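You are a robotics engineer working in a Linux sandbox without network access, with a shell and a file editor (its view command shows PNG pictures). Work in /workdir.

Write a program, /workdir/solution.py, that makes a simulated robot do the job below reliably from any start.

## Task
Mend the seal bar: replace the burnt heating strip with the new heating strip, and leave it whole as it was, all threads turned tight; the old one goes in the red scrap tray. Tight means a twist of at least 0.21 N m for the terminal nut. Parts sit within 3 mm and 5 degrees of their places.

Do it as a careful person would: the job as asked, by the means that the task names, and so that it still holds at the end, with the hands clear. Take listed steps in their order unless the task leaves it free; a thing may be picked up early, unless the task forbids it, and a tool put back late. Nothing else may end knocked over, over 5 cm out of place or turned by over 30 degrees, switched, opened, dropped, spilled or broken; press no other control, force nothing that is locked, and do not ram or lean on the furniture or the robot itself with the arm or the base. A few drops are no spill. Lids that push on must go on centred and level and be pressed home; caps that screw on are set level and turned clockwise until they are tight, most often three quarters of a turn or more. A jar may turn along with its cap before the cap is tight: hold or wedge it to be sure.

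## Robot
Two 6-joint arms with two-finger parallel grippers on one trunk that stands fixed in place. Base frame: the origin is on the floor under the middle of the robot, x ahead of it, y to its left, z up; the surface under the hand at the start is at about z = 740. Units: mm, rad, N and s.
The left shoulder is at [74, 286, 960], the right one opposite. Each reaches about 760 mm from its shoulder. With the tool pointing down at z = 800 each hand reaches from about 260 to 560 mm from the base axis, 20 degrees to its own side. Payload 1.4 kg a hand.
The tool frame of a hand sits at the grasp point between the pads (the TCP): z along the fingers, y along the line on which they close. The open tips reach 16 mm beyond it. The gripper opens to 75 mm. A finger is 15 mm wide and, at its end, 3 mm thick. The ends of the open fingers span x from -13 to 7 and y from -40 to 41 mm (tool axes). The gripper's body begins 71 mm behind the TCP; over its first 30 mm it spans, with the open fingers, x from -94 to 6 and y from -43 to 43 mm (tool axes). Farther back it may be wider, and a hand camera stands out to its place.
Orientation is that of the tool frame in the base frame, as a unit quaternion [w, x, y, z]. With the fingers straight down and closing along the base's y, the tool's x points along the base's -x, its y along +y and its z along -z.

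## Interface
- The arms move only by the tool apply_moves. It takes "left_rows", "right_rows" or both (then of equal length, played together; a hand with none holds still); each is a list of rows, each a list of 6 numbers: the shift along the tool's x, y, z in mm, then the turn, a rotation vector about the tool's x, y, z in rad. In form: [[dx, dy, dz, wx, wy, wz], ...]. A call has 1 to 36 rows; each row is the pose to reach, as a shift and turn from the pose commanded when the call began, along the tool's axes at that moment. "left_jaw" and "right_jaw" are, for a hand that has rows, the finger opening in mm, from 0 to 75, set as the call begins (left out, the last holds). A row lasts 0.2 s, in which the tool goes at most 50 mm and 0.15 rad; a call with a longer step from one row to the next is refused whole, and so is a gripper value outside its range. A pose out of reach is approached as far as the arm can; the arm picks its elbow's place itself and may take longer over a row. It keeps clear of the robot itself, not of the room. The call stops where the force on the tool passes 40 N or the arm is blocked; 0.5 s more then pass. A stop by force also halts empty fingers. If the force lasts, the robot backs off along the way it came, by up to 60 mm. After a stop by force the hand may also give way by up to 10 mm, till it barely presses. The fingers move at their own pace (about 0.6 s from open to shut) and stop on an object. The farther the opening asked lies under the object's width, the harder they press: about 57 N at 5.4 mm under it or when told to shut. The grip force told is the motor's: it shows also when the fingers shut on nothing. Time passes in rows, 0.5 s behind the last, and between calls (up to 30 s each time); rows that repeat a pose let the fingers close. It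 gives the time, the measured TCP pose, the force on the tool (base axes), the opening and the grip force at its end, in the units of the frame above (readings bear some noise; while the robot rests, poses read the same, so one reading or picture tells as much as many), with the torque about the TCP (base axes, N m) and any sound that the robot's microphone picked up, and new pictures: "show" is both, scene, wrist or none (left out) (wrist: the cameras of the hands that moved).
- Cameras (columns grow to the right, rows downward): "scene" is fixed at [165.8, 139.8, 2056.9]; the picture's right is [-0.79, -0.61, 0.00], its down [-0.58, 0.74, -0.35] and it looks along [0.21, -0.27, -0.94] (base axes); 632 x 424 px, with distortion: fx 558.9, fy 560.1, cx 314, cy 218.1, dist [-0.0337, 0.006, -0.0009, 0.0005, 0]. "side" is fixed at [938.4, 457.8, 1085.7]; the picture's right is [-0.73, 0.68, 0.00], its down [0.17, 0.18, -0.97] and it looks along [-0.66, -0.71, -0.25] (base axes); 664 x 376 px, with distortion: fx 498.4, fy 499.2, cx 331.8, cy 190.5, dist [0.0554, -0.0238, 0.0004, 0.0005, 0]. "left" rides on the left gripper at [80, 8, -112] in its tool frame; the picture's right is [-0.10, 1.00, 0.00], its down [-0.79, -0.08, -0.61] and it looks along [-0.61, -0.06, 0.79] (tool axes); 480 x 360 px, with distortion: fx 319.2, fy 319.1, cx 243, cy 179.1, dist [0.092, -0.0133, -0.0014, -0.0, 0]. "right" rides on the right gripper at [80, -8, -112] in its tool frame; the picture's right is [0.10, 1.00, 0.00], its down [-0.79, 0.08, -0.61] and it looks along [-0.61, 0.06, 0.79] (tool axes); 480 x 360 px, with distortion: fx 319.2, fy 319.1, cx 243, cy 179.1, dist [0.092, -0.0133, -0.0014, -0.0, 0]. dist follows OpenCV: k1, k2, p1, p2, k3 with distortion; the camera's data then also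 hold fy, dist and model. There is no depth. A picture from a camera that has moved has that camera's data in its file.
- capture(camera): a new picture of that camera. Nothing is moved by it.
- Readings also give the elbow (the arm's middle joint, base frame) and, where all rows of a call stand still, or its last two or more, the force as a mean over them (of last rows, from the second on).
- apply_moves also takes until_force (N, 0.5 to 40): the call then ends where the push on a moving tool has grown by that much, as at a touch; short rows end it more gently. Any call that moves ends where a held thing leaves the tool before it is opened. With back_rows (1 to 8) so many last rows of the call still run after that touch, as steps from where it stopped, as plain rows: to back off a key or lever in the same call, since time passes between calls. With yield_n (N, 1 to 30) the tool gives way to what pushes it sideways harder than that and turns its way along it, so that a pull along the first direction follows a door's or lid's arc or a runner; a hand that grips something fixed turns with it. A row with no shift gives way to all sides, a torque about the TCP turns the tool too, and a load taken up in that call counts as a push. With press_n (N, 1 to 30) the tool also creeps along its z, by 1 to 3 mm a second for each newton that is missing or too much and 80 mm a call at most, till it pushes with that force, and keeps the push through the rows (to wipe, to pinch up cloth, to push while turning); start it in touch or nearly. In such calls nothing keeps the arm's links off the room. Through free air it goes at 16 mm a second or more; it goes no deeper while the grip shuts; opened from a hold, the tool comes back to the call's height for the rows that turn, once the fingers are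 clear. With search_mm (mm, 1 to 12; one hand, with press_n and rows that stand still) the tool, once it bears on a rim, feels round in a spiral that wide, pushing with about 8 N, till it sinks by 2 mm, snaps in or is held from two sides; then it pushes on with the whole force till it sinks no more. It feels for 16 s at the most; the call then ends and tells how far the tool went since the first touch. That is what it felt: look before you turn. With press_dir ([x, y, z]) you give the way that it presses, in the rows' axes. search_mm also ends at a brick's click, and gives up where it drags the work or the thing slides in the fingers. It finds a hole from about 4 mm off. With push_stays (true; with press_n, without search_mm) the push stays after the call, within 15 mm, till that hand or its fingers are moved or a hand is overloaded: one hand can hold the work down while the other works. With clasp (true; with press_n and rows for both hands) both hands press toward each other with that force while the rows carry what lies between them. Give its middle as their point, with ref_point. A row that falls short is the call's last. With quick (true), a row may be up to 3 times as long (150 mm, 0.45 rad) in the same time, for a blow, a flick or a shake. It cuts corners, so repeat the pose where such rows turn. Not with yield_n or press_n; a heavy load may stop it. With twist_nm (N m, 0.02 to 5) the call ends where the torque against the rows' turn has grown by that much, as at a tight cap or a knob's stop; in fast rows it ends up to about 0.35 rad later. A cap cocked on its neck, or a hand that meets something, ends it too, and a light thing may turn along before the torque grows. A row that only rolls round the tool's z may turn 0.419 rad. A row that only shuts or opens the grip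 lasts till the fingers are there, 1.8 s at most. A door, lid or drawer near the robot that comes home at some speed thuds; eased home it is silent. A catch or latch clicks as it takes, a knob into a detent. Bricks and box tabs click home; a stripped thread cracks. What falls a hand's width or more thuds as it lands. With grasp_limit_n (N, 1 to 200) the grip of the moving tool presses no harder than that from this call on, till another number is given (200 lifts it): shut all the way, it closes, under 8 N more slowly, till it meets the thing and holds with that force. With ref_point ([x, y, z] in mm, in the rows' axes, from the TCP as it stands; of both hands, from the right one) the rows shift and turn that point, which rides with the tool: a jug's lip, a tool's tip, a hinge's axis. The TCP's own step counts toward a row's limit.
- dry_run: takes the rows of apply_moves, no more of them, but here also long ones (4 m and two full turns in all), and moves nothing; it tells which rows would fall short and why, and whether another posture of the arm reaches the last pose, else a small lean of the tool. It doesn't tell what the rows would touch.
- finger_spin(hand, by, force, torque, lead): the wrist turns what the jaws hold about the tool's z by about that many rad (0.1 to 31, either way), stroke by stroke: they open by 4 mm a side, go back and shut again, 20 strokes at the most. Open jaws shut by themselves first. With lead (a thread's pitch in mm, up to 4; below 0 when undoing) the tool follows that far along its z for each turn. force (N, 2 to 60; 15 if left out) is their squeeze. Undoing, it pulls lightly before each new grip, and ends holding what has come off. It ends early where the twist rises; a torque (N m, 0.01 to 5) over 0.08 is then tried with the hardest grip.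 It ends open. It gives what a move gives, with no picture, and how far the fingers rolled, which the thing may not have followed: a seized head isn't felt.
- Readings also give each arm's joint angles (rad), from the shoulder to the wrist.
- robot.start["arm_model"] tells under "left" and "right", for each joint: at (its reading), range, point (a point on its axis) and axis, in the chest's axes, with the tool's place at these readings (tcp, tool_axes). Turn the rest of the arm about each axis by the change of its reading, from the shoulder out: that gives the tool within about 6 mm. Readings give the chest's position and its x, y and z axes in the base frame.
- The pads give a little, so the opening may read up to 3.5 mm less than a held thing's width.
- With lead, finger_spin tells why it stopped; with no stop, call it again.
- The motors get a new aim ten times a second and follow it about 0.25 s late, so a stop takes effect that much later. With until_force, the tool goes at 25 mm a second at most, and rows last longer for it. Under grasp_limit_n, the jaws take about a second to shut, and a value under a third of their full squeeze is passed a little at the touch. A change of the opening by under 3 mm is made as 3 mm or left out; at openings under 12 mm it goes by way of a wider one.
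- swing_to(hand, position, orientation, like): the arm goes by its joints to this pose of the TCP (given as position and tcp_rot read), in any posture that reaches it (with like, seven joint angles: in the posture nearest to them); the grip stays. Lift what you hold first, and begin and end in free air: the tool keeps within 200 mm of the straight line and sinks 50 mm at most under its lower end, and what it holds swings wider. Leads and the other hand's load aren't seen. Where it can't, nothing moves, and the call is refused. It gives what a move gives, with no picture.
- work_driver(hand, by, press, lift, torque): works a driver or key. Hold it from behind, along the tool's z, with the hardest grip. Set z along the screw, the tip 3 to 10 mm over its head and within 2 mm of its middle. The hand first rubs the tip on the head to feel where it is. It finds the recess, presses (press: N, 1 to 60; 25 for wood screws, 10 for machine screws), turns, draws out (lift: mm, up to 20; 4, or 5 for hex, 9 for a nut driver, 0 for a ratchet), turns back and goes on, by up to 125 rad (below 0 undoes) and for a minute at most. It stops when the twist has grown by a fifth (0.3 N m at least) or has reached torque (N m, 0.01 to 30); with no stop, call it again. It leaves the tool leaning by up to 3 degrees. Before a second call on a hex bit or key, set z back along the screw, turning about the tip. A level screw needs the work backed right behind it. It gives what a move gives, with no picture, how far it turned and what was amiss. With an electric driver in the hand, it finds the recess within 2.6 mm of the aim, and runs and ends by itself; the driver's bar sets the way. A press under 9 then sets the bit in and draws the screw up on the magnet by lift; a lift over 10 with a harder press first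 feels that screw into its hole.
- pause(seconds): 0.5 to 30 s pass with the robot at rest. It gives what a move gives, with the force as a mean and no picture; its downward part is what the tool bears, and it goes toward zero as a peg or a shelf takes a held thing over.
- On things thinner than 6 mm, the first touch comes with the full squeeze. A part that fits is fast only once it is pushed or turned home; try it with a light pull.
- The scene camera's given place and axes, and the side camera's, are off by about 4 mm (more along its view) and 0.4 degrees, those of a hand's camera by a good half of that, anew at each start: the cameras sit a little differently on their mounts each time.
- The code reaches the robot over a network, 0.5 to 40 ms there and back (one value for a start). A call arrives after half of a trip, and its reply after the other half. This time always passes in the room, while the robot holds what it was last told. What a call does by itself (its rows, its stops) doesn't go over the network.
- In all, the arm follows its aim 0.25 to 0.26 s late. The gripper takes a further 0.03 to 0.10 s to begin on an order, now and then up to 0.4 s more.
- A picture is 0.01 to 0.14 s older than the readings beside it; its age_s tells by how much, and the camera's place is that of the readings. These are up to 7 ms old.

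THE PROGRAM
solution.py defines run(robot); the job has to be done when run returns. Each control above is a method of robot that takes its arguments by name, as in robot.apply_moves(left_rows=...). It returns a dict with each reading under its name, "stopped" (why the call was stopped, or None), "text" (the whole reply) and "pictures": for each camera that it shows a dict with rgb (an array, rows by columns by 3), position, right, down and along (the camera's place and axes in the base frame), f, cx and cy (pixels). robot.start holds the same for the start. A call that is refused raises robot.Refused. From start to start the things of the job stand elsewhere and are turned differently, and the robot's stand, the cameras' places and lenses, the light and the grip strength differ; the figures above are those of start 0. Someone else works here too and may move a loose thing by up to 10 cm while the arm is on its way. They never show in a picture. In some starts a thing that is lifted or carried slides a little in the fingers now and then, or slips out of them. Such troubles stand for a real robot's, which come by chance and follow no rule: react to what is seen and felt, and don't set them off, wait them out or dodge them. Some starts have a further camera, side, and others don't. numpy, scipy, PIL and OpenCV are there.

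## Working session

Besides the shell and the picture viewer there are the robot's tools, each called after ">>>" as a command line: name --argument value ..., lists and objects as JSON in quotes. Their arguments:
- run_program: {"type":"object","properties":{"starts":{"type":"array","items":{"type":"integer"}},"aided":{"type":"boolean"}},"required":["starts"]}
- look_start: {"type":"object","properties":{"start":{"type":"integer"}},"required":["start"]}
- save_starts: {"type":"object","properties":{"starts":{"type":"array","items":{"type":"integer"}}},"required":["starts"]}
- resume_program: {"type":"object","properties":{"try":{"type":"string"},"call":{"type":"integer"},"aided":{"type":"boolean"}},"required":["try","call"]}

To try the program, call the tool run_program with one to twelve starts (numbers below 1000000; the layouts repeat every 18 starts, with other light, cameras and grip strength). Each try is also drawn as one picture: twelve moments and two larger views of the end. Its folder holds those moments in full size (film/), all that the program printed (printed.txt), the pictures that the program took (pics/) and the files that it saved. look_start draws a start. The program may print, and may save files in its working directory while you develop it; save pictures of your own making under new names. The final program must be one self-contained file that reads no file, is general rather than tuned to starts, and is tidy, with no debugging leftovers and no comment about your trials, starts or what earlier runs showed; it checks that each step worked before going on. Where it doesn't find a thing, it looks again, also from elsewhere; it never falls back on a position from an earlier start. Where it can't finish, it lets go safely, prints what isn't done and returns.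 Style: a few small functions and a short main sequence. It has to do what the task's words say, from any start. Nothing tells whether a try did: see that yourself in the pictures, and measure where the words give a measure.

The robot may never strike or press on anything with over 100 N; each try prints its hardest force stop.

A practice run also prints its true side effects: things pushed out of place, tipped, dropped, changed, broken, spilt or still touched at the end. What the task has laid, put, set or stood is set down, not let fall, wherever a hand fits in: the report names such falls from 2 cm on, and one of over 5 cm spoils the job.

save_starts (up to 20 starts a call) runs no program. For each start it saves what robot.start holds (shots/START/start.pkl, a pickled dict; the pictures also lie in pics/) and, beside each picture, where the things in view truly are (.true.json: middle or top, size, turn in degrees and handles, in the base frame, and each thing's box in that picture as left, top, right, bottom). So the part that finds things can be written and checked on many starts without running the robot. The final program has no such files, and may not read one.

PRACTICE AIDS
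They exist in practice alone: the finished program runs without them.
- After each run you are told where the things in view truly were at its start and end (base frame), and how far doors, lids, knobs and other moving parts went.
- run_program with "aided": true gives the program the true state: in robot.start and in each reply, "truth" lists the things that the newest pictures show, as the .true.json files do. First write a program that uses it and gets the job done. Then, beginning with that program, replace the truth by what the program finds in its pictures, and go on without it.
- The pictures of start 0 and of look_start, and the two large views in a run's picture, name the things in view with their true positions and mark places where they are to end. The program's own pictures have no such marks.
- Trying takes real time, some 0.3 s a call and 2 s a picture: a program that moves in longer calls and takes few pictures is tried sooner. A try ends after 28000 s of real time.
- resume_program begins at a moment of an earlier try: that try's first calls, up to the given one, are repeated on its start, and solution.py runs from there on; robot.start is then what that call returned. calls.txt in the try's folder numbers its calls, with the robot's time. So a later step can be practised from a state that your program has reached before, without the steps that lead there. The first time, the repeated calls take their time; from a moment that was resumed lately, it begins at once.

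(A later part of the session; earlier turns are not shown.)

```bash
cd /workdir/dev && sed -n 460,1015p main.py
```

```text
                  10, 10, 3, np.radians([0.6, 0.6, 0.3]), 2, 2, 2.5, np.radians([0.25, 0.25, 0.25])] ** 2
    BY_POSTURE = np.r_[np.radians([0.13, 0.15, 0.08, 0.12, 0.2, 0.2]), np.zeros(18)] ** 2
    PASSING = np.r_[np.radians([0.13, 0.07, 0.04, 0.06, 0.06, 0.06]), np.zeros(18)] ** 2

    def __init__(self):
        self.states, self.errors, self.noises = [np.zeros((0, 6)), np.zeros(0), np.zeros((0, 6, 24))], [], []
        self.inverse, self.weights = np.zeros((0, 0)), np.zeros(0)

    def kinship(self, a, b):
        apart = ((a[0][:, None] - b[0]) ** 2).sum(2)[..., None]
        fresh = 0.7 ** np.abs(a[1][:, None] - b[1])[..., None]
        shared = self.FIXED + self.BY_POSTURE * np.exp(-apart) + self.PASSING * np.exp(-10 * apart) * fresh
        blocks = (a[2][:, None] * shared[:, :, None]) @ b[2].transpose(0, 2, 1)
        return blocks.transpose(0, 2, 1, 3).reshape(6 * len(a[0]), 6 * len(b[0]))

    def mean(self, state):
        return self.kinship(state, self.states) @ self.weights

    def doubt(self, state):
        k = self.kinship(state, self.states)
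        return self.kinship(state, state) - k @ self.inverse @ k.T

    def learn(self, state, error, noise):
        self.states = [np.concatenate(pair)[-120:] for pair in zip(self.states, state)]
        self.errors, self.noises = [*self.errors, error][-120:], [*self.noises, noise][-120:]
        self.inverse = inv(self.kinship(self.states, self.states) + block_diag(*self.noises))
        self.weights = self.inverse @ np.concatenate(self.errors)


class Arm:
    """One arm. Its goals are true poses of the tool; it allows for the errors of its readings and for friction."""
    JOINTS = [0, 1, 3, 4, 5, 6]
    PLAY = 0.003       # backlash of the first joint
    STRETCHED = 0.3    # the least bend of the elbow
    HULL = [(97, 0, -111), (55, 0, -70), (6, 50, -70), (6, -50, -70), (-94, 35, -56), (-94, -35, -56), (0, 0, -260)]

    def __init__(self, robot, side, waiting):
        start, model = robot.start, robot.start["arm_model"][side]
        chest = pose(start["chest position"], Rotation.from_matrix(np.transpose(start["chest axes"])).as_matrix())
        self.robot, self.side, self.waiting = robot, side, waiting
        self.zero, self.limits, axes, points = (np.array(model[k])[self.JOINTS] for k in ("at", "range", "axis", "point"))
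        self.axes, self.points = unit(axes @ chest[:3, :3].T), carry(chest, points)
        self.tool = chest @ pose(model["tcp"], Rotation.from_matrix(np.transpose(model["tool_axes"])).as_matrix())
        self.errors, self.moves, self.bias, self.link = Errors(), 0, np.zeros(6), self.zero[0]
        self.berth, self.hazards = self.folded(waiting)[:2, 3], np.zeros(MAP.shape[:2])
        self.load = self.width = self.hold = self.gripped = self.aside = self.view = self.other = None
        self.halt(start)
        self.mount = inv(self.where()) @ View(start["pictures"][side]).place

    def chain(self, q):
        """The tool's pose as read at the joint angles q, and its Jacobian."""
        T, axes, points, turns = np.eye(4), [], [], Rotation.from_rotvec(self.axes * (q - self.zero)[:, None])
        for axis, point, R in zip(self.axes, self.points, turns.as_matrix()):
            axes.append(T[:3, :3] @ axis)
            points.append(carry(T, point))
            T = T @ pose(point - R @ point, R)
        T = T @ self.tool
        return T, np.c_[np.cross(axes, T[:3, 3] - np.array(points)), axes].T

    def solve(self, goal, q, rounds=30):
        """Joint angles near q at which the tool is read at the goal, and by how much they miss it."""
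        scale = np.array([1, 1, 1, 200, 200, 200.0])
        for _ in range(rounds):
            T, J = self.chain(q)
            miss, J = gap(goal, T) * scale, J * scale[:, None]
            if norm(miss) < 0.02:
                break
            give = inv(J.T @ J + 9 * np.eye(6))
            step = give @ J.T @ miss
            step += give[2] / give[2, 2] * max(0, self.STRETCHED - q[2] - step[2])
            q = np.clip(q + step / max(1, 2 * np.abs(step).max()), *self.limits.T)
        return q, norm(miss)

    def bearing(self, p):
        return np.arctan2(p[1] - self.points[0, 1], p[0] - self.points[0, 0])

    def strain(self, T, heights):
        """How badly a pose of the tool suits the arm: stretched, twisted, or near the robot, its idle hand or things."""
        corners, bearing, wrist = carry(T, self.HULL), self.bearing(T[:3, 3]), carry(T, (0, 0, -200))[:2]
        backwards = (flat(yaw=-bearing) @ T)[1, 1] < -0.3
        far = norm(wrist - self.points[0, :2]) > 540 or norm([wrist, T[:2, 3]] - self.other.berth, axis=1).min() < 180
        room = min(norm(corners[0, :2] - self.points[0, :2]) - 80, (np.abs(corners) - BEAM).max(1).min())
        ahead = (np.abs(T[:3, 3]) - BEAM)[:2].max()
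        if backwards or far or room < 0 or ahead < 10:
            return np.inf
        q, miss = self.solve(T, np.array([bearing * self.axes[0, 2], 0.6, 1.4, 1.0, np.pi / 2, 0]), 6)
        q, miss = self.solve(self.misread(T, q), q, 6)
        if miss > 0.5 or (np.abs(q[:, None] - self.limits) < 0.17).any():
            return np.inf
        overlap = (heights[cell_of(corners)] + 5 - corners[:, 2]).max()
        close = max(0, 1 - room / 30) ** 2 * 2 + (max(0, 75 - ahead) / 70) ** 2 + 2 * self.hazards[cell_of(corners)].max()
        return 6 * max(0, 1.2 - q[2]) ** 2 + 0.15 * q[5] ** 2 + close + (overlap > 0) * (3 + overlap / 4)

    def effort(self, T, heights):
        """The strain of working at a pose and of hovering over it."""
        strain = self.strain(T, heights)
        return strain if strain == np.inf else strain + 0.3 * min(15, self.strain(up(T, TABLE + CARRY + 25 - T[2, 3]), heights))

    def read(self, reply):
        """Takes in the readings of a reply and gives the angles of the motors."""
        def get(name):
            return np.array(reply[f"{self.side}_{name}"], float)
        T = pose(get("position"), Rotation.from_quat(np.roll(get("tcp_rot"), -1)).as_matrix())
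        motors = self.solve(T, get("joint angles")[self.JOINTS])[0]
        self.link = np.clip(self.link, motors[0] - self.PLAY, motors[0] + self.PLAY)
        self.q, self.opening, self.twist = np.r_[self.link, motors[1:]], float(get("opening")), get("moment")[2]
        self.place_load()
        return motors

    def halt(self, reply):
        """After a stop the robot aims at about where the arm has got to; what that is off by has to be learnt anew."""
        self.aim, self.gain = self.read(reply), 0.6

    def state(self, q):
        """The posture, the count of moves and how each source of error moves the tool."""
        T, J = self.chain(q)
        weight = (levered(T[:3, :3] @ (-5, 0, -110)) @ J)[2] / 100
        sources = np.c_[J, J * weight, levered(T[:3, 3] - [400, 0, TABLE]), block_diag(T[:3, :3], T[:3, :3])]
        return q[None], np.array([self.moves]), sources[None]

    def where(self):
        return nudge(self.chain(self.q)[0], self.errors.mean(self.state(self.q)))

    def misread(self, T, q):
        """The pose that is read when the tool is truly at T, in a posture near q."""
        return nudge(T, -self.errors.mean(self.state(q)))

    def place_load(self):
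        if self.load:
            self.load.place = self.where() @ self.hold

    def pinches(self):
        """Whether the fingers are shut on something of the width that they were after."""
        return -3.5 < self.opening - self.width < 0.7

    def holds(self):
        return self.load is not None and abs(self.opening - self.width) < 4

    def unload(self, place):
        """Notes that the load now rests at the place, and gives it."""
        part, self.load = self.load, None
        part.place, part.astray = place, False
        return part

    def holding(self, place, z=0.0, spot=(0, 0), rise=0.0, sway=0.0):
        """The pose of the tool that has the load z over a place and at a spot along that place's axes. The far end of a
        long load is higher by `rise` and to the side by `sway`."""
        tail = self.load.tail
        turn = np.array([0, -rise, sway]) / (2 * tail or np.inf)
        return up(place, z) @ pose((spot[0] - tail, spot[1], 0), turn) @ flat(tail) @ inv(self.hold)

    def hand(self):
        T = self.where()
        return [Part("finger", FINGERS[s], T @ flat(y=s * self.opening / 2)) for s in ENDS] + [Part("palm", PALM, T)]

    def polar(self, T):
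        """A pose as its bearing, its heading from there, and the shift and turn that are left without these two."""
        bearing = self.bearing(T[:3, 3])
        T = inv(flat(*self.points[0], bearing)) @ T
        heading = np.arctan2(-T[0, 1], T[1, 1])
        return np.r_[bearing, heading, T[:3, 3], gap(flat(yaw=-heading) @ T, DOWN)[3:]]

    def poses(self, rows):
        """The poses whose polar forms are the rows."""
        bearing, heading = (Rotation.from_rotvec(rows[:, [k]] * (0, 0, 1)) for k in (0, 1))
        T = np.tile(np.eye(4), (len(rows), 1, 1))
        T[:, :3, :3] = (bearing * heading * Rotation.from_rotvec(rows[:, 5:])).as_matrix()
        T[:, :3, 3] = self.points[0] + bearing.apply(rows[:, 2:5])
        return T @ DOWN

    def route(self, start, goal, spine=((0, 0, 0),)):
        """The cost of the best way between two poses, and the poses that it leads through. To get past things that may be
        tall, the hand is drawn towards the shoulder. A long load, given by points along it, stays level and off the robot."""
        ends, best = np.array([self.polar(start), self.polar(goal)]), (np.inf, [])
        inner = ends * np.repeat([1, len(spine) > 1], [5, 3])
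        inner[:, 2], inner[:, 4] = 190 + 150 * norm(inner[:, 5:], axis=1), TABLE + 160 - self.points[0, 2]
        for share in np.linspace(0, 1, 6):
            via = ends + share * (inner - ends)
            way = self.poses(np.concatenate(np.linspace([ends[0], *via], [*via, ends[1]], 16, axis=1)))
            points = np.r_[self.HULL, spine] @ way[:, :3, :3].transpose(0, 2, 1) + way[:, None, :3, 3]
            if share > best[0] or share and (np.abs(points[:, len(self.HULL):, :2]) + 25 < BEAM[:2]).all(2).any():
                break
            cost = share + (self.hazards[cell_of(points[1:])] * norm(np.diff(points, axis=0), axis=2)).max(1).sum() / 15
            if cost < best[0]:
                best = cost, self.poses(via) if share else []
        return best

    def track(self, goals, pace):
        """The joint angles along a way through the goals that curves round the shoulder."""
        T, q, path = self.where(), self.q, []
        for goal in goals:
            start, end, v = self.polar(T), self.polar(goal), gap(goal, T)
            count = int(max(norm(v[:3]) / pace, norm(v[3:]) / 0.14, abs(sum((end - start)[:2])) / 0.14)) + 1
            for point in self.poses(np.linspace(start, end, count + 1)[1:]):
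                for _ in range(2):
                    q, miss = self.solve(self.misread(point, q), q)
                if miss > 15:
                    raise Mishap(f"the {self.side} arm cannot reach its goal")
                path.append(q)
            T = goal
        return path

    def led(self, path):
        """Adds to each joint the lead that its friction asks for."""
        reach = norm(self.where()[:2, 3] - self.points[0, :2])
        slack = np.array([6.5, 3 + 0.025 * reach, 7, 5, 5.7, 5.3]) * 1e-3
        lead, aims = np.clip(self.aim - self.bias - self.q, -slack, slack), []
        for before, q in zip([self.q] + path, path):
            lead = np.clip(lead + (q - before) / 0.0015 * slack, -slack, slack)
            aims.append(q + lead + self.bias)
        return aims

    def split(self, a, b):
        v = gap(self.chain(a)[0], self.chain(b)[0])
        if norm(v[:3]) < 48 and norm(v[3:]) < 0.148:
            return [b]
        return self.split(a, (a + b) / 2) + self.split((a + b) / 2, b)

    def send(self, aims, **options):
        """Plays the aims of the joints as rows. Gives why they were stopped, if they were."""
        while aims:
            steps = [q for a, b in zip([self.aim] + aims, aims) for q in self.split(a, b)]
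            back, batch, aims = inv(self.chain(self.aim)[0]), steps[:36], steps[36:]
            rows = [gap(back @ self.chain(q)[0], np.eye(4)).round(7).tolist() for q in batch]
            reply = self.robot.apply_moves(**{f"{self.side}_rows": rows}, **options)
            self.moves += 1
            if reply["stopped"]:
                self.halt(reply)
                self.other.halt(reply)
                return reply["stopped"]
            if "out of reach" in reply["text"]:
                self.halt(reply)
                continue
            for self.aim in batch:
                self.link = np.clip(self.link, self.aim[0] - 2 * self.PLAY, self.aim[0] + 2 * self.PLAY)
            self.read(reply)
        return None

    def move(self, *goals, pace=35.0, jaw=None, twist=None):
        """Sets the fingers, if asked to, and then passes through the goals. Only a given twist may cut that short."""
        path, options = self.track(goals, pace), {}
        if jaw is not None:
            options[f"{self.side}_jaw"] = float(jaw)
        if twist:
            options["twist_nm"] = twist
        stopped = self.send([self.aim] * (jaw is not None) + self.led(path), **options)
        if stopped and not twist:
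            raise Mishap(stopped)
        return path

    def goto(self, *goals, **options):
        """A move through free air, from which the arm also learns how it sags."""
        before = self.q
        target = self.move(*goals, **options)[-1]
        self.bias += self.gain * np.clip(target - self.q, -0.012, 0.012) * (np.abs(self.q - before) > 0.004)
        self.gain = max(0.2, 0.75 * self.gain)

    def travel(self, goal, **options):
        """A move over the bench that keeps clear of what may be tall."""
        load = [carry(self.hold, self.load.spine)] if self.load else []
        self.goto(*self.route(self.where(), goal, *load)[1], goal, **options)

    def rise(self, pace=20.0):
        """Straight up, till the fingertips or what they hold can pass over everything on the bench."""
        lowest = self.load.corners()[:, 2].min() if self.load else self.where()[2, 3] - 15
        if lowest < TABLE + CARRY - 5:
            self.move(up(self.where(), TABLE + CARRY - lowest), pace=pace)

    def folded(self, bearing):
        return flat(*self.points[0, :2], 0, bearing) @ pinch((190, 0, TABLE + 250))

    def tuck(self, aside=0.0):
        """Folds the arm up near its shoulder, out of the way of the other arm and of the scene camera."""
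        self.rise()
        bearing = self.waiting - aside * np.sign(self.points[0, 1])
        self.goto(self.folded(self.bearing(self.where()[:3, 3])), self.folded(bearing), pace=45)
        self.aside = aside

    def picture(self):
        """Takes a picture by the hand's camera. The fingertips in the first one tell how the camera sits."""
        self.view = View(self.robot.capture(camera=self.side)["pictures"][self.side], self.where() @ self.mount)
< truncated lines 282-317 >
...]), levered(T[:3, 3] - place[:3, 3])
        both = doubt + there @ self.doubt() @ there.T
        motion, share, info = fit(self.view, movers, others + self.hand(), pose(place[:3, 3]), both, tries)
        if share < least:
            return None
        self.learn(nudge(T, -back @ gap(motion @ place, place)), there.T @ info @ there, back @ doubt @ back.T)
        free = np.diag(doubt) > np.diag(leeway(0.2, 0.2, 0.2, 0.01, 0.01, 0.01))
        return nudge(place, gap(self.where() @ inv(T) @ motion @ place, place) * free) @ inv(place)

    def sight_load(self, others):
        """Finds how the load sits in the fingers; it may have slid down. The pitch of a long load does not show."""
        def tried(slide):
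            motion, share, _ = wary_fit(self.view, [self.load.moved(slide)], others, slide @ pads, firm, slid, 0.15)
            return motion @ slide, share

        T, others = self.where(), others + self.hand()
        if not self.holds():
            raise Mishap(f"the {self.load.name} has left the fingers")
        self.load.place, pads = T @ self.gripped, T @ flat(z=12)
        firm, slid = leeway(1, 0.4, 0.5, 0.4, 0.4, 0.4), leeway(2.5, 0.4, 3, 0.5, 0.5 if self.load.tail else 5, 0.5)
        motion, share = tried(np.eye(4))
        if share < CLEAR or gap(motion @ pads, pads)[2] > 3:
            lower = max((tried(flat(z=-drop)) for drop in (7, 14)), key=lambda found: found[1])
            motion, share = lower if lower[1] > min(share + 0.15, 0.6) else (motion, share)
        if share > SEEN:
            self.hold = inv(T) @ motion @ self.load.place
            if norm(gap(motion @ pads, pads)[:3]) > 3:
                self.gripped = self.hold
        self.place_load()


# ---------------------------------------------------------------- the bench

class Bench:
    """What is on the bench, and what the arms can do with it."""

    def __init__(self, robot):
        self.robot, self.arms = robot, [Arm(robot, "left", 0.0), Arm(robot, "right", -1.45)]
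        self.arms[1].other, self.arms[0].other = self.arms
        self.top, self.jig, self.bar = Part("bench top", [], np.eye(4)), Part("jig", JIG), Part("seal bar", BAR)
        self.tray, self.rest = Part("scrap tray", TRAY), Part("strip rest", REST)
        self.new = Part("new strip", NEW_STRIP, span=(338, 14, 4), grips=lengthwise([-134], -5),
                        spare=lengthwise([-50, 50, 134], -5), seat=flat(z=36), rims=(STUD_TOP, SHANK), tail=STUD)
        self.old = Part("burnt strip", OLD_STRIP, span=(338, 14, 4), grips=lengthwise([-40, 40, 100], -4.5),
                        spare=lengthwise([-134, 134], -4.5), seat=flat(z=36), tail=STUD)
        self.cover = Part("cover", COVER, falls=[(90, 0), (-90, 0), (180, 0)], span=(288, 22, 16), grips=lengthwise([-120], 4),
                          spare=lengthwise([-40, 40, 120], 4), core=(0, 0, 8), seat=flat(z=27), rims=[40], tail=144)
        self.clamps = [Part("end clamp", CLAMP, turns=1, falls=[(90, 0), (-90, 0), (180, 0), (0, -90)], span=(39, 26, 14),
                            grips=[((2, 0, 2), 0), ((2, 0, 2), np.pi)], core=(6.5, 0, 7),
                            spare=[((6.5, 0, 2), np.pi / 2), ((6.5, 0, 2), -np.pi / 2)],
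                            seat=flat(end * STUD, 0, 40, np.pi * (end > 0)), rims=(STUD_TOP, SHANK)) for end in ENDS]
        self.nuts = [Part("terminal nut", NUT, turns=12, falls=[(0, 35), (0, 90), (0, 180)], span=(28, 28, 16),
                          grips=[((0, 0, 2.5), 0)], core=(0, 0, 10.5),
                          seat=flat(end * STUD, 0, SHANK), rims=[STUD_TOP]) for end in ENDS]
        self.mounted = [self.bar, self.old, self.cover, *self.clamps, *self.nuts]
        self.parts, self.strange, self.at_first = [], np.zeros(MAP.shape[:2]), None
        self.attempt, self.dice = 0, np.random.default_rng(0)

    def but(self, *parts):
        return [part for part in self.parts if part not in parts]

    def whim(self):
        """A random cost that makes a step go another way after it has failed twice."""
        return 0.6 * max(0, self.attempt - 1) * self.dice.random()

    def heights(self, *ignored):
        """For each cell of the map, the top of the highest thing within 30 mm; unknown things count as tall."""
        top = TABLE + 100.0 * self.strange
        for part in self.but(*ignored):
            for solid in part.solids:
                corners, inside = carry(part.place, solid.corners), np.zeros(top.shape, np.uint8)
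                cv2.fillConvexPoly(inside, cv2.convexHull(np.int32(np.column_stack(cell_of(corners)[::-1]))), 1)
                top = np.maximum(top, inside * corners[:, 2].max())
        return cv2.dilate(top, cv2.getStructuringElement(cv2.MORPH_ELLIPSE, (2 * int(30 / CELL) + 1,) * 2))

    def cramped(self, arm):
        """For each cell of the map, the share of its surroundings that is taken up by other things or hard to reach."""
        reach = norm(MAP - arm.points[0, :2], axis=2)
        hard = np.pad((self.heights() > TABLE + CARRY)[1:-1, 1:-1], 1, constant_values=True) | (abs(reach - 390) > 190)
        return cv2.GaussianBlur(np.float32(hard), (0, 0), 70 / CELL, borderType=cv2.BORDER_REPLICATE)

    def tops(self, points, ignored):
        """The height of whatever stands at each of the points."""
        depth = cast(pose((0, 0, TABLE + 5e4), (np.pi, 0, 0)), self.but(ignored), points[:, :2] * (1, -1) / 5e4)[0]
        return TABLE + np.maximum(0, 5e4 - depth)

    def hover(self, part, place):
        """How far a long part would float over the things under it."""
        line = carry(place, np.linspace(part.spine[0], part.spine[-1], 30) + part.core)
        aside = flat(yaw=heading_of(place))[:3, 1] * 0.42 * part.span[1]
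        floor = np.minimum(self.tops(line + aside, part), self.tops(line - aside, part))
        return (line[:, 2] - floor).min() - norm(part.span[1:] * place[2, 1:3]) / 2

    def spots(self, part):
        """The places at which a part can lie on a free patch of the bench."""
        room = distance_transform_edt(np.pad(self.heights(part)[1:-1, 1:-1] == TABLE, 1)) * CELL > (3 if part.tail else 14)
        spots = [flat(*p, TABLE, k * np.pi / 8) for p in MAP[::10, ::10][room[::10, ::10]] for k in range(16)]
        return [spot for spot in spots if room[cell_of(carry(spot, part.spine))].all()]

    # ------------------------------------------------------------ looking

    def overviews(self):
        """Pictures of the whole bench by the scene camera: with the idle arms tucked away, and with them elsewhere."""
        for aside in (0.0, 0.7, 0.0):
            for arm in self.arms:
                if not arm.load and arm.aside != aside:
                    arm.tuck(aside)
            yield View(self.robot.capture(camera="scene")["pictures"]["scene"])

    def find(self, movers, near=None, views=()):
        """Finds parts anywhere beside the bar, or near a place: in the pictures given, or else in new ones."""
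        others, stand = self.but(*movers), Part("stand", STAND, np.eye(4))
        odds = self.heights(*movers) < TABLE + 30 if near is None else norm(MAP - near[:2, 3], axis=2) < 150
        for view in chain(views, self.overviews()):
            worth, motion = max(search(view, movers, [*others, stand], odds), key=lambda f: f[0], default=(0, None))
            if worth > 0.55:
                for part in movers:
                    part.place = motion @ part.place
                self.parts = others + movers
                return
        raise Mishap(f"the {movers[0].name} is not to be seen")

    def survey(self):
        for part in self.mounted:
            part.place = up(part.seat, TABLE)
        self.jig.place, self.tray.place, self.rest.place, self.new.place = (flat(z=TABLE + z) for z in (0, 0, 0, 14))
        views = list(self.overviews())
        for movers in [self.jig, *self.mounted], [self.tray], [self.new]:
            self.find(movers, views=views)
        self.find([self.rest], self.new.place, views)
        self.at_first = views, [part.at(part.place.copy()) for part in self.parts]
        self.chart(np.any([view.bare() for view in views], axis=0))

    def chart(self, bare):
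        """Maps what is neither bare bench nor a known part. Where that is wide and not in front of the bench, it may be tall."""
        self.strange = cv2.morphologyEx(np.uint8(~bare & (self.heights() == TABLE)), cv2.MORPH_OPEN, np.ones((3, 3))) > 0
        tall = depth_in(self.strange & np.maximum.accumulate(depth_in(bare) > 10)) > 15
        for arm in self.arms:
            arm.hazards = np.maximum((depth_in(tall) + 55) / 40, 0) ** 2

    def look(self, arm, *targets):
        """Takes a picture by the hand, and by it corrects the arm, the bar, the targets and the load. Tells whether the
        bar was seen clearly."""
        arm.picture()
        firm = [part for part in self.mounted if part is self.bar or part in self.nuts and part not in targets]
        slack = [part for part in self.mounted if part not in firm and (part.tail or part not in targets)]
        clear = arm.orient([self.jig, *firm], slack, self.but(self.jig, *firm, *slack))
        if not arm.errors.errors:
            raise Mishap(f"the {arm.side} hand does not see the jig")
        if clear:
            centred = self.jig.place @ inv(self.bar.place)    # the bar has a little play in its jig
            motion = arm.sight([part.moved(centred) for part in firm], self.but(*firm), loose(0.8, 0.3), 0, CLEAR)
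            for part in self.mounted if motion is not None else []:
                part.place = motion @ centred @ part.place
        for part in targets:
            if part in self.clamps and part in self.mounted:
                swivels = [self.bar.place @ part.seat @ turn for turn in YAWS]
                part.place = self.likeliest(arm, part, self.doubt(part), swivels)[0]
            self.pin(arm, part, self.doubt(part), FAINT if part.fallen() else SEEN)
            if part in self.mounted:
                part.place[2, 3] = max(part.place[2, 3], TABLE + part.seat[2, 3])
        if arm.load:
            arm.sight_load(self.but(arm.load))
        return clear

    def doubt(self, part, mm=4):
        """How far a part may be from where it is thought to be."""
        if part in self.mounted and part in self.nuts:
            return leeway(0.5, 0.5, 2, 0, 0, 0)
        axes = block_diag(flat(yaw=heading_of(part.place))[:3, :3], part.place[:3, :3])
        if part in self.mounted and part is self.cover:
            return axes @ leeway(6, 1.5, 0.1, 0, 0, 0.7) @ axes.T
        if part.astray:
            return axes @ leeway(mm, mm, mm / 2, 8, *((3, 1.5) if part.tail else (8, 8))) @ axes.T
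        return loose(1.5 if part in self.mounted else mm, 10 if part in self.clamps + self.nuts else 0.7)

    def likeliest(self, arm, part, doubt, guesses):
        """The place near one of the guesses at which a part fits the hand's last picture best, and how well it does."""
        def tried(T):
            motion, share, _ = fit(arm.view, [part.at(T)], others, pose(T[:3, 3]), doubt)
            if part.tail:    # the more edges a guess explains, the better; it should neither float nor sink in
                share *= (Outline(arm.view, [part.at(motion @ T)], others).weight.sum() / 150) ** 0.3
                share -= np.clip(abs(self.hover(part, motion @ T)) / 35 - 0.05, 0, 0.25)
            return motion @ T, share - 0.03 * (part in self.mounted) * norm(gap(T, part.place)[3:])

        others = self.but(part) + arm.hand()
        return max(map(tried, guesses), key=lambda found: found[1])

    def pin(self, arm, part, doubt, least):
        """Corrects the place of a part by the hand's last picture."""
        motion = arm.sight([part], self.but(part), doubt, 600, least)
        part.lost = motion is None
        if part.lost:
            raise Mishap(f"the {part.name} is not seen at its place")
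        part.place = motion @ part.place

    def vantages(self, arms, part, points, away):
        """Arms and their poses for a look at one of some points of a part, the best first. It shows best from its side,
        except for the end of a long one."""
        heights, views = self.heights(), []
        for arm, p, heading, lean in product(arms, carry(part.place, points), np.linspace(-1.2, 1.2, 5), LEANS[:5]):
            T = pinch(p, arm.bearing(p) + heading, lean) @ flat(30, 0, -away)
            askance = lean ** 4 if part.tail else 1 - abs(T[:3, 1] @ part.place[:3, 0]) + abs(lean - 0.5)
            views.append((arm.strain(T, heights) + askance + 0.6 * (arm.aside is not None) + self.whim(), arm, T))
        return [(arm, T) for cost, arm, T in sorted(views, key=lambda view: view[0]) if cost < np.inf]

    def peer(self, part, points):
        """Looks from some way off at one of some points of a part. Gives the arm."""
        for arm, T in self.vantages(self.arms, part, points, 100)[:3]:
            with suppress(Mishap):
                self.use(arm, T[:3, 3])
                arm.travel(T, jaw=45)
                self.look(arm)
                return arm
        raise Mishap(f"neither hand can look at the {part.name}")

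    def hanging(self, part):
        """The ways in which a small part near a stud may hang aslant on its tip."""
        tips = [self.bar.place @ up(clamp.seat, STUD_TOP - 6 - clamp.seat[2, 3]) for clamp in self.clamps]
        slants = [flat(yaw=yaw) @ pose(turn=(roll, 0.65, 0)) for yaw, roll in product(np.linspace(-0.6, 0.6, 5), repeat=2)]
        return [tip @ slant for tip in tips for slant in slants if not part.tail and norm((tip - part.place)[:2, 3]) < 50]

    def examine(self, part):
        """Finds how a part lies that may have fallen over or onto something."""
        for least in SEEN, CLEAR if self.attempt < 3 else SEEN:
            arm = self.peer(part, [np.add(part.core, (0.85 * end * part.tail, 0, 0)) for end in ENDS])
            below = self.tops(carry(part.place, np.concatenate([solid.edges[:, 0] for solid in part.solids])), part)
            levels = np.unique(np.percentile(below, (10, 60, 97), method="nearest").round())
            middle = flat(*carry(part.place, part.core)[:2], 0, heading_of(part.place))
            guesses = [part.resting(middle @ turn @ rest @ pose(-np.array(part.core)), z)
                       for turn, rest, z in product(YAWS[:1] if part.tail else YAWS, part.rests, levels)]
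            last, part.astray = part.place, False
            part.place, level_share = self.likeliest(arm, part, self.doubt(part, 7), guesses)
            if levels.max() > TABLE:
                part.astray = True
                place, share = self.likeliest(arm, part, self.doubt(part, 7), [last, part.place, *guesses, *self.hanging(part)])
                part.astray = share > level_share + 0.08
                part.place = place if part.astray else part.place
            self.pin(arm, part, self.doubt(part, 7), least)
```

```bash
cd /workdir/dev && sed -n 1015,1565p main.py
```

```text
    def use(self, arm, p):
        """Clears the way for an arm to work at p. The first time, it learns its errors by looking at the jig."""
        self.withdraw(arm)
        arm.rise()
        if arm.aside is not None:
            arm.goto(arm.folded(np.clip(arm.bearing(p) * arm.axes[0, 2], 0, 1) * arm.axes[0, 2]), pace=45, jaw=45)
        arm.aside = None
        if not arm.errors.errors:
            for _, T in self.vantages([arm], self.bar, [(x, 0, 30) for x in (-130, 130)], 140)[:3]:
                with suppress(Mishap):
                    arm.travel(T)
                    return self.look(arm)

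    # ------------------------------------------------------------ taking and putting

    def crowding(self, part, T):
        """How much stands where the fingers have to go to take the part, or between them."""
        half = part.width(inv(part.place) @ T) / 2
        points = carry(T, [(x, side * y, z) for z in range(14, -70, -7) for x in (6, 0.9 * z - 21)
                           for y in np.linspace(half - 6, half + 15 - z / 4, 5) for side in ENDS])
        room = np.maximum(points[:, 2] - 3, part.corners()[:, 2].min() + 2) - self.tops(points, part)
        return np.sqrt(-0.5 * room[room < 0].sum())

    def plan(self, part, support, places):
        """The easiest way to move a part to one of the places on a support: its cost, the arm, the grip, the turn of the
        part and the number of the place."""
        def awkward(T, cramped):    # a long part had better not be swung round
            way, swing = norm((T - part.place)[:2, 3]), abs(T[:3, 0] @ part.place[:3, 1])
            return way / 1000 + (part.tail * swing / 35 if part.tail else 3 * cramped[cell_of(T[:3, 3])])

        def ranked(cramped):
            return sorted((awkward(T, cramped), k) for k, T in enumerate(places))

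        heights, start, places = self.heights(part), part.upright(), [support.place @ place for place in places]
        best, ways = (np.inf,), {arm: ranked(self.cramped(arm)) for arm in self.arms}
        grips = part.grips if support is self.bar or part in self.mounted else [*part.grips, *part.spare]
        for lean, arm, (point, heading) in product([*LEANS, *TILTS[:2]], self.arms, grips):
            grip = pinch(point, heading, lean)
            cost, turn = min(((arm.effort(start @ t @ grip, heights), t) for t in part.turns), key=lambda c: c[0])
            cost += lean ** 2 + 8 * (lean < 0) + 0.1 * (arm.aside is not None) + self.whim()
            cost += self.crowding(part, start @ turn @ grip)
            for way, k in ways[arm]:
                if cost + way >= best[0]:
                    break
                total = cost + way + arm.effort(places[k] @ grip, heights)
                if total < best[0]:
                    total += arm.route(start @ turn @ grip, places[k] @ grip, carry(inv(grip), part.spine))[0]
                best = min(best, (total, arm, grip, turn, k), key=lambda option: option[0])
        if best[0] == np.inf:
            raise Mishap(f"neither arm can move the {part.name}")
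        return best

    def cost(self, part, support, places):
        with suppress(Mishap):
            return self.plan(part, support, places)[0]
        return np.inf

    def approach(self, arm, part, grip, margin=16):
        """Brings the fingers to the part, looking on the way. They are open by a margin more than its width."""
        self.use(arm, part.place[:3, 3])
        high, arm.width = up(part.place @ grip @ flat(z=-40), 20), part.width(grip)
        arm.travel(up(high, max(0, TABLE + CARRY + 15 - high[2, 3])), jaw=arm.width + margin)
        self.look(arm, part)
        arm.goto(up(part.place @ grip, 18), pace=20)
        self.look(arm, part)
        goal = part.place @ grip
        arm.goto(goal, pace=6)
        sag = gap(goal, arm.where())[2]
        if sag > 3:    # a stretched arm may come to rest too low
            arm.move(up(goal, 18), up(goal, sag - 1.5), pace=6)
        if sag < -15:
            arm.rise()
            raise Mishap(f"the fingers do not get down to the {part.name}")

    def take(self, arm, part, grip):
        self.approach(arm, part, grip, 10 if part.tail and self.crowding(part, part.place @ grip) > 1 else 16)
        arm.move(jaw=0)
        part.lost = not arm.pinches()
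        if part.lost:
            raise Mishap(f"the fingers missed the {part.name}")
        offset = gap(inv(arm.where()) @ part.place @ grip, np.eye(4)) * [1, 0, 1, 0, 1, 0]
        arm.hold = arm.gripped = nudge(np.eye(4), offset) @ inv(grip)
        arm.load, part.lay = part, part.place
        self.mounted = [other for other in self.mounted if other is not part]
        arm.rise(pace=7)
        self.look(arm)

    def let_go(self, arm, part):
        """Opens the fingers and looks whether the part stays at its place, or how it has tipped."""
        arm.move(arm.where())
        arm.move(up(arm.where(), 25), pace=10, jaw=arm.width + 16)
        if part.fallen():
            self.examine(part)
        else:
            self.look(arm, part)

    def put(self, arm, support, place):
        """Sets the load down at a place on the support. What has to end under the beam is slid there, tail first."""
        def over(height, slid=1.0):
            return arm.holding(support.place @ place, height, (way * (1 - slid), 0), 25 * (way > 0 and height > 10))

        goal = support.place @ place
        way = max(0, BEAM[0] + 15 - carry(goal, (-arm.load.tail, 0, 0))[0]) / max(goal[0, 0], 0.5)
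        arm.travel(over(CARRY - 5, 0))
        arm.goto(over(30, 0), pace=20)
        self.look(arm, *([support] if support is self.tray and way < 60 else []))    # from farther ahead it is out of view
        arm.goto(over(16, 0), over(16), pace=15)
        arm.move(over(10), over(-4), pace=3)
        if norm(gap(arm.where(), over(0))[:3]) > 45:
            part, heights = arm.load, self.heights(arm.load)
            spot = min(self.spots(part), key=lambda T: arm.effort(arm.holding(T), heights) + self.whim(), default=part.lay)
            part.refuge = self.top, spot
            raise Mishap(f"the {part.name} has not got to its place")
        self.let_go(arm, arm.unload(support.place @ place))

    def offset(self, part, seat):
        """Where a part, or the tail of a long one, is from a seat on the bar."""
        return carry(inv(self.bar.place @ seat) @ part.place, (-part.tail, 0, 0)) + (part.tail, 0, 0)

    def poised(self, arm, seat, height, spot=(0, 0), far=None, sway=0.0):
        """The pose of the tool that has the load at a height over a seat on the bar. The far end of a long load stays
        clear of the rims unless its height is given."""
        far = max(arm.load.rims[0], height) + 8 if far is None else far
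        return arm.holding(self.bar.place @ seat, height, spot, far - height, sway)

    def tap(self, arm, seat, rim, last, spot):
        """Lifts the load over a rim, lowers it at another spot and tells where from the rim's middle it is then read."""
        arm.move(*[self.poised(arm, seat, rim + z, xy) for z, xy in ((4.5, last), (4.5, spot), (-6.5, spot))], pace=4)
        return self.offset(arm.load, up(seat, rim))

    def sink(self, arm, seat, rim, last, middle):
        """Taps round the middle till the load sinks below a rim, and gives the spot where it did. Where the rim is felt
        to be higher than thought, the seat is raised to match."""
        for spot in TAPS + middle:
            felt, last = self.tap(arm, seat, rim, last, spot), spot
            if felt[2] < -3.4 and norm(felt[:2]) < (8 if arm.load.tail else BESIDE):
                return spot
            seat[2, 3] += max(felt[2], 0)
        raise Mishap(f"the {arm.load.name} does not go on")

    def descend(self, arm, seat, floor):
        """Feels the load's way down to the floor over its seat. A first tap beside the mark tells the true level. A long
        part goes tail first, as the camera shows that end; its far end sways as it sinks, till it catches."""
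        part = arm.load
        backwards, sideways = (inv(self.bar.place @ seat) @ arm.where())[:2, :2].T
        middle = -ALOOF * backwards
        spot = middle + 6.5 * sideways
        seat = up(seat, max(-3, self.tap(arm, seat, part.rims[0], spot, spot)[2]))
        for rim in part.rims:
            spot = middle = self.sink(arm, seat, rim, spot, middle)
        if part.tail:
            arm.move(*[self.poised(arm, seat, 2.5 + (rim - 8) * 0.8 ** k, spot + (np.sin(1.3 * k), 0),
                                   (part.rims[0] + 8) * (1 - k / 32), 5 * np.sin(0.8 * k) * np.sin(0.1 * k) ** 0.5)
                       for k in range(32)])
            arm.move(self.poised(arm, seat, -1.5, spot, far=-1), pace=5)
        else:    # a clamp is kept off the cover's end
            arm.move(self.poised(arm, seat, floor - 3.5, spot - (2.5 * (part in self.clamps), 0)), pace=3)
        arm.picture()
        arm.sight_load(self.but(part))
        if self.offset(part, seat)[2] > floor + (5 if part.tail else 2.7):
            raise Mishap(f"the {part.name} does not go down")
        if part in self.nuts and self.look(arm) and norm(self.offset(part, seat)[:2]) > BESIDE:
            raise Mishap("the nut has gone down beside its stud")

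    def thread(self, arm, seat):
        """Brings the load over a stud, or the cover over the strip, and leaves it on its seat."""
        part, floor = arm.load, NUT_TURNS * (arm.load in self.nuts)
        arm.travel(self.poised(arm, seat, CARRY + 5 - seat[2, 3]))
        self.look(arm)
        arm.goto(self.poised(arm, seat, part.rims[0] + (16 if part is self.cover else 8)), pace=12)
        if not self.look(arm):
            raise Mishap("the bar is not seen clearly")
        self.descend(arm, seat, floor)
        self.mounted.append(arm.unload(up(self.bar.place @ seat, floor)))
        if part is self.cover:
            self.centre(arm, seat)
        self.let_go(arm, part)
        if part is self.cover and abs(self.offset(part, seat)[0] - ALOOF) > 1.5 + 0.2 * self.attempt:
            raise Mishap("the cover is not midway between the studs")
        if part.tail:
            self.check_far_end(part)

    def centre(self, arm, seat):
        """Slides the cover on the bar till it leaves room for both clamps."""
        for _ in range(4):
            self.look(arm, self.cover)
            miss, before = self.offset(self.cover, seat)[:2] - (ALOOF, 0), arm.where()
            if abs(miss[0]) < 0.8:
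                break
            arm.move(pose(-self.cover.place[:3, :2] @ miss) @ before)
            self.cover.place = flat(*gap(arm.where(), before)[:2]) @ self.cover.place

    def check_far_end(self, part):
        arm = self.peer(part, [(part.tail - 10, 0, 0)])
        level, caught = leeway(1.5, 1, 0.7, 0.3, 0.1, 0.2), leeway(1.5, 1, 0.7, 2, 3, 1)
        motion = wary_fit(arm.view, [part], self.but(part) + arm.hand(), part.place @ flat(-part.tail), level, caught, 0.12)[0]
        if 2 * part.tail * (motion @ part.place)[2, 0] > 9:
            raise Mishap(f"the far end of the {part.name} is not down")

    def transfer(self, part, support, places):
        """Moves a part to one of the places on the support. Gives the arm and its grip."""
        if part.tail and part not in self.mounted:
            self.drag_clear(part, *self.plan(part, support, places)[1:4])
        _, arm, grip, turn, k = self.plan(part, support, places)
        part.place = part.place @ turn
        stance = inv(part.upright()) @ part.place
        if support is not self.bar:
            part.refuge = support, places[k] @ stance
        elif part not in self.mounted:
            part.refuge = self.top, part.place
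        self.take(arm, part, inv(stance) @ grip)
        if support is self.bar:
            self.thread(arm, places[k])
        else:
            self.put(arm, *part.refuge)
        return arm, grip

    def deliver(self, part, support, place):
        """Moves a part to a place on the support. One that lies badly for that is first laid more handily."""
        self.retrieve(part)
        places = [place @ turn for turn in part.turns]
        direct = self.cost(part, support, places)
        if direct > 7:
            least, arm, grip = self.plan(part.at(support.place @ place), support, places)[:3]
            heights = self.heights(part)
            spots = [spot for spot in self.spots(part) if arm.effort(spot @ grip, heights) < 2]
            if self.cost(part, self.top, spots) + least + 3 < direct:
                self.transfer(part, self.top, spots)
        self.transfer(part, support, places)

    def park(self, part):
        """Lays a part on the bench. The cover may also go on the strip rest, on the side that the new strip leaves free."""
        self.retrieve(part)
        spots = self.spots(part)
        if part is self.cover:
            side = -np.sign((inv(self.rest.place) @ self.new.place)[1, 3])
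            spots += [self.rest.place @ flat(0, 25 * side, 14) @ turn for turn in part.turns]
        self.transfer(part, self.top, spots)

    def scrapped(self):
        return not self.old.lost and (np.abs(carry(inv(self.tray.place), self.old.corners())) < (187, 39, 20)).all()

    def scrap(self):
        if not self.scrapped():
            self.deliver(self.old, self.tray, flat(z=5))
        with suppress(Mishap):
            self.find([self.tray], self.tray.place)
        if not self.scrapped():
            raise Mishap("the burnt strip is not in the tray")

    def refit(self, part):
        self.deliver(part, self.bar, part.seat)

    # ------------------------------------------------------------ the nuts

    def sweep(self, nut, way):
        """The arm that can turn the nut farthest, and the grips of one stroke. That runs anticlockwise for the way 1
        and clockwise for -1."""
        heights, options = self.heights(), []
        for arm, lean in product(self.arms, LEANS):
            point = (0, 0, 8.5 + 3 * lean)    # high enough for the fingers to miss the clamp
            grips = [pinch(point, arm.bearing(nut.place[:3, 3]) + way * h, lean) for h in np.linspace(-1.2, 1.2, 19)]
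            efforts = np.array([arm.effort(nut.place @ grip, heights) for grip in grips])
            runs = label(efforts < max(2, self.attempt))[0]
            for run in range(1, runs.max() + 1):
                steps = np.flatnonzero(runs == run)
                worth = len(steps) / 7 - efforts[steps].mean() - lean ** 2 - self.whim()
                options.append((worth, arm, grips[steps[0]:steps[-1] + 1]))
        _, arm, grips = max(options, key=lambda o: o[0], default=(0, None, []))
        if len(grips) < 4:
            raise Mishap("neither arm can turn the nut")
        return arm, grips

    def face(self, nut, way):
        """Brings a hand round the nut to turn it. The choice is made again once that arm knows its errors."""
        nut.place = pose(nut.place[:3, 3])
        for _ in range(2):
            arm, grips = self.sweep(nut, way)
            self.use(arm, nut.place[:3, 3])
        for grip in grips[-1], grips[len(grips) // 2]:
            arm.travel(up(nut.place @ grip, 38), jaw=nut.span[1] + 16)
            self.look(arm, nut)
        self.approach(arm, nut, self.deepened(nut, grips)[0])
        return arm, grips

    def deepened(self, nut, grips):
        """The higher the nut stands over its clamp, the deeper the fingers may take it."""
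        return [up(grip, -0.7 * (nut.place[2, 3] - TABLE - nut.seat[2, 3])) for grip in grips]

    def stroke(self, arm, nut, grips, twist=None):
        """Shuts the fingers on the nut and turns it through the grips. Near the end of the thread it is pressed down."""
        before, push = arm.where(), 2.0 if nut.undone > NUT_TURNS - 1.5 else 0.2
        arm.move(*[up(nut.place @ grip, -push) for grip in self.deepened(nut, grips[1:])], jaw=0, twist=twist)
        if not arm.pinches():
            raise Mishap("the fingers missed the nut")
        turns = gap(arm.where(), before)[5] / (2 * np.pi)
        nut.undone, nut.place = nut.undone + turns, up(nut.place, turns)
        nut.place[2, 3] = np.clip(nut.place[2, 3], TABLE + nut.seat[2, 3], TABLE + nut.seat[2, 3] + NUT_TURNS)

    def swing_back(self, arm, nut, grips):
        """Opens the fingers and takes them back to the first grip, high enough to miss the clamp."""
        lifts = np.minimum(5, np.minimum(2.5 * np.arange(len(grips)), 1.5 * np.arange(len(grips))[::-1]))
        goals = [up(nut.place @ grip, lift) for grip, lift in zip(self.deepened(nut, grips[::-1]), lifts)]
        arm.move(*goals, jaw=arm.width + 12)

    def nut_height(self, arm, nut, *others):
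        """Lets go of the nut and sees how far it stands over its seat. The other parts are looked at, too."""
        arm.move(up(arm.where(), 22), pace=10, jaw=arm.width + 16)
        self.look(arm, nut, *others)
        return nut.place[2, 3] - TABLE - nut.seat[2, 3]

    def unscrew(self, nut, turns):
        """Goes on till the nut is undone by so many turns in all."""
        arm, grips = self.face(nut, 1)
        self.stroke(arm, nut, grips)
        while nut.undone < turns:
            self.swing_back(arm, nut, grips)
            self.stroke(arm, nut, grips)
        height = self.nut_height(arm, nut)
        if height < turns - 2.5:
            nut.undone = height
            raise Mishap("the nut has not come up")

    def take_off(self, nut):
        """Unscrews a nut and lays it aside. One that has gone missing in its last turn is off already."""
        if nut.undone < NUT_TURNS + (-1 if nut.lost else 0.1):
            self.unscrew(nut, NUT_TURNS + 0.5)
        self.park(nut)

    def askew(self, clamp):
        return abs(gap(clamp.place, self.bar.place @ clamp.seat)[5]) > np.radians(3)

    def straighten(self, clamp):
        """Takes a clamp by its lip, beside the nut, and turns it into line with the bar."""
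        arm, grip = self.plan(clamp, self.bar, [clamp.seat])[1:3]
        self.approach(arm, clamp, flat(17) @ grip)
        clamp.place = self.bar.place @ clamp.seat
        arm.move(clamp.place @ flat(17) @ grip, jaw=0)
        self.let_go(arm, clamp)

    def creep(self, arm, nut, end):
        """Turns on in small steps, up to the grip `end` at most, and tells whether the nut has come tight. For a margin,
        it goes on for a few steps more unless the twist is ample."""
        T, twists, axis = arm.where(), [arm.twist], pose(nut.place[:3, 3])
        while twists[-1] < AMPLE and max(twists[:-3], default=0) < TIGHT:
            if max(twists) < TIGHT and gap(T, nut.place @ end)[5] < 0.04:
                return False
            T = axis @ flat(yaw=-0.06) @ inv(axis) @ T
            arm.move(T)
            twists.append(arm.twist)
        arm.move(arm.where())
        return True

    def tighten(self, nut, clamp):
        if nut.lost and self.offset(nut, nut.seat)[2] > NUT_TURNS - 1:
            self.refit(nut)
        if self.askew(clamp):
            if nut.undone < 0.3:
                self.unscrew(nut, 0.3)
            self.straighten(clamp)
        arm, grips = self.face(nut, -1)
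        while True:
            self.stroke(arm, nut, grips, twist=0.2)
            tight = self.creep(arm, nut, grips[-1])
            if tight or nut.undone < -3:
                break
            self.swing_back(arm, nut, grips)
        nut.undone, height = 0.0, self.nut_height(arm, nut, clamp)
        if height > 2.5 or not tight:
            nut.undone = height
            raise Mishap("the nut has not come tight")
        if self.askew(clamp):
            raise Mishap("the clamp has turned under the nut")

    # ------------------------------------------------------------ mishaps

    def withdraw(self, but=None):
        for arm in self.arms:
            if arm is not but and arm.aside != 0:
                arm.tuck()

    def note_drop(self, arm):
        """A load that drops while it is lifted off its seat is expected back there. Any other is lost."""
        part, seat = arm.load, self.bar.place @ arm.load.seat
        part.lost = any(norm((T - seat)[:2, 3]) > 15 for T in (part.place, part.lay))
        arm.unload(part.lay)
        self.mounted += [] if part.lost else [part]

    def free_hands(self):
        """Opens the fingers. What they still hold is set down first, unless it has not come away at all."""
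        for arm in self.arms:
            if arm.holds() and norm(gap(arm.load.place, arm.load.lay)[:3]) < 6:
                arm.load.undone = min(arm.load.undone, NUT_TURNS - 1)
                self.note_drop(arm)
            if arm.holds():
                support, place = arm.load.refuge
                arm.rise()
                if support.lost:
                    arm.travel(arm.holding(arm.load.lay, TABLE + CARRY - arm.load.lay[2, 3]))
                    support.lost = False
                    self.find([support], support.place)
                self.put(arm, support, place)
            elif arm.aside is None:
                if arm.load:
                    self.note_drop(arm)
                arm.move(jaw=min(arm.opening + 14, 55))

    def track_down(self, part):
        """Finds a lost part by what has changed on the bench. If it shows nowhere, its last place is tried again."""
        def backdrop(z):
            return first.from_above(z) - first.drawn(parts, first.rays(z))[0] + first.drawn(others, first.rays(z))[0]

        (firsts, parts), last, mounted, others = self.at_first, part.place, self.mounted, self.but(part)
        self.mounted = [other for other in mounted if other is not part]
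        odds = np.exp(-norm(MAP - last[:2, 3], axis=2) / 1200)
        for first, view in zip(firsts, self.overviews()):
            part.place = flat(z=TABLE)
            for place in [place for likeness, place in likely_places(view, [part], odds, backdrop) if likeness > 0.5][:2]:
                ray = carry(inv(view.place), place[:3, 3])
                depth = min(ray[2], *cast(view.place, others, ray[None, :2] / ray[2])[0])    # it may lie on something
                part.place = pose(carry(view.place, ray * depth / ray[2]), place[:3, :3])
                with suppress(Mishap):
                    return self.examine(part)
        self.mounted, part.place, part.lost, part.astray = mounted, last, False, False

    def retrieve(self, part):
        """Finds a part that has dropped, was moved or keeps giving trouble, and stands it upright. For that, the cover
        has to wait till the strip rest is free."""
        if part.lost or self.attempt > 1 and part not in self.mounted:
            self.track_down(part)
        if part is self.cover and self.new not in self.mounted:
            return
        for _ in range(5):
            if part.fallen() and len(part.rests) > 1:
                (self.roll if part.tail else self.tumble)(part)
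        part.lost = part.place[2, 2] < 0.8
        if part.lost:
            raise Mishap(f"the {part.name} lies the wrong way up")

    def clearing(self, arm, part, heights):
        """A free spot near the jig at which the hand can lean both ways."""
        def cost(spot):
            efforts = [min(20, arm.effort(spot @ pinch((0, 0, 6), 0, tilt), heights)) for tilt in TILTS[[0, -1]]]
            return sum(efforts) + norm((spot - self.jig.place)[:2, 3]) / 200

        ahead = [spot for spot in self.spots(part) if (flat(yaw=-arm.bearing(spot[:3, 3])) @ spot)[0, 0] > 0.8]
        return min((spot for spot in ahead if norm((spot - self.jig.place)[:2, 3]) < 350), key=cost, default=self.jig.place)

    def tumble(self, part):
        """Moves a fallen part to a free spot, and on the way turns it as far towards upright as the hand can lean."""
        heights, options = self.heights(part), []
        sides = [(part.place @ flat(yaw=k * np.pi / 6))[:3, 1] for k in range(0, 12, 1 if part in self.nuts else 3)]
        for arm in self.arms:
            spot = self.clearing(arm, part, heights)
            efforts = [arm.effort(spot @ pinch((0, 0, 6), 0, tilt), heights) for tilt in TILTS]
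            for side, before in product([side for side in sides if abs(side[2]) < 0.7], TILTS):
                T = pinch(carry(part.place, part.core) - (0, 0, 4), np.arctan2(-side[0], side[1]), before)
                cost = arm.effort(T, heights) + self.crowding(part, T) + 10 * abs(side[2]) + self.whim()
                for after, effort in zip(TILTS, efforts):
                    goal = spot @ pinch((0, 0, 0), 0, after) @ inv(T) @ part.place
                    tilt = np.arccos(np.clip(goal[2, 2], -1, 1))
                    falls_back = tilt > np.radians(105)
                    options.append((cost + effort + 4 * tilt + 4 * falls_back, arm, inv(part.place) @ T, goal))
        cost, arm, grip, goal = min(options, key=lambda option: option[0])
        if cost == np.inf:
            raise Mishap(f"neither arm can pick up the {part.name}")
        part.refuge = self.top, part.resting(goal, TABLE)
        self.take(arm, part, grip)
        self.put(arm, *part.refuge)

    def rub(self, arm, part, grip, way):
        """Presses the shut fingertips on top of a part, draws them through some shifts from a grip and finds it anew."""
        T = pose(way[0]) @ part.upright() @ grip
        tip = carry(T, [(0, 0, 14.7)])
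        grip = inv(part.place) @ up(T, self.tops(tip, None)[0] - 1 - tip[0, 2])
        self.approach(arm, part, grip, -part.width(grip))
        part.lost = True
        touch = up(part.place @ grip, gap(arm.where(), part.place @ grip)[2])
        arm.move(*[pose(shift - way[0]) @ touch for shift in way[1:]], pace=5)
        part.place = flat(*way[-1][:2]) @ part.place
        self.track_down(part)

    def drag_clear(self, part, arm, grip, turn):
        """Draws a long part out of a gap in which the fingers would not get round it."""
        def cost(shift):
            line = np.concatenate([spine + share * shift for share in (0.5, 1)])
            blocked = (self.tops(line, part) > line[:, 2] + 2) | self.strange[cell_of(line)]
            T = pose(shift) @ part.upright() @ grip
            return self.crowding(part, T) + arm.effort(T, heights) + shift.any() * (0.5 + norm(shift) / 200 + blocked.sum() / 4)

        part.place, heights = part.place @ turn, self.heights(part)
        spine = carry(part.upright(), np.linspace(part.spine[0], part.spine[-1], 30))
        if self.crowding(part, part.upright() @ grip) > 1:
            ways = [flat(yaw=heading_of(part.place) + k * np.pi / 8)[:3, 0] for k in range(16)]
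            shift = min((length * way for length in (0, 15, 30, 55, 85, 120) for way in ways), key=cost)
            if shift.any():
                self.rub(arm, part, grip, np.array([(0, 0, 0), (0, 0, -7), shift + 5 * unit(shift) - (0, 0, 7)]))

    def roll(self, cover):
        """Lays the fallen cover on the strip rest. Unless it is upright there, it is rolled on by a quarter turn."""
        arm, grip = self.transfer(cover, self.rest, [up(turn, 14) for turn in cover.turns])
        self.examine(cover)
        if cover.fallen():
            side = unit(cover.place[:3, :3] @ (0, 1, -1) * (1, 1, 0))
            edge = norm(cover.span * (side @ cover.place[:3, :3])) / 2 - 1.5
            self.rub(arm, cover, grip, [side * (edge + s) - (0, 0, min(s * s / 35, 10)) for s in range(0, 28, 3)])

    def persist(self, step, *parts):
        """Does a step. After a mishap it frees the hands and starts the step over."""
        for self.attempt in range(ATTEMPTS):
            try:
                if self.attempt:
                    self.free_hands()
                for arm in self.arms if self.attempt == 2 else []:
                    arm.rise()
                    arm.errors = Errors()
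                return step(*parts)
            except Mishap as mishap:
                print(mishap)
        raise Mishap(f"giving up after {ATTEMPTS} attempts")


def steps_of(bench):
    steps = [("find the parts", bench.survey)]
    steps += [("take off a nut", bench.take_off, nut) for nut in bench.nuts]
    steps += [("take off a clamp", bench.park, clamp) for clamp in bench.clamps]
    steps += [("take off the cover", bench.park, bench.cover), ("scrap the burnt strip", bench.scrap)]
    steps += [("fit the new strip", bench.refit, bench.new), ("put the cover back", bench.refit, bench.cover)]
    steps += [("put a clamp back", bench.refit, clamp) for clamp in bench.clamps]
    for nut, clamp in zip(bench.nuts, bench.clamps):
        steps += [("put a nut back", bench.refit, nut), ("tighten it", bench.tighten, nut, clamp)]
    return steps


def run(robot):
    bench = Bench(robot)
    steps = steps_of(bench)
    try:
        while steps:
            bench.persist(*steps[0][1:])
            steps.pop(0)
    except (Mishap, robot.Refused) as mishap:
        print(f"{mishap}; not done:", ", ".join(step[0] for step in steps))
    for finish in bench.free_hands, bench.withdraw:
        with suppress(Mishap, robot.Refused):
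            finish()
```

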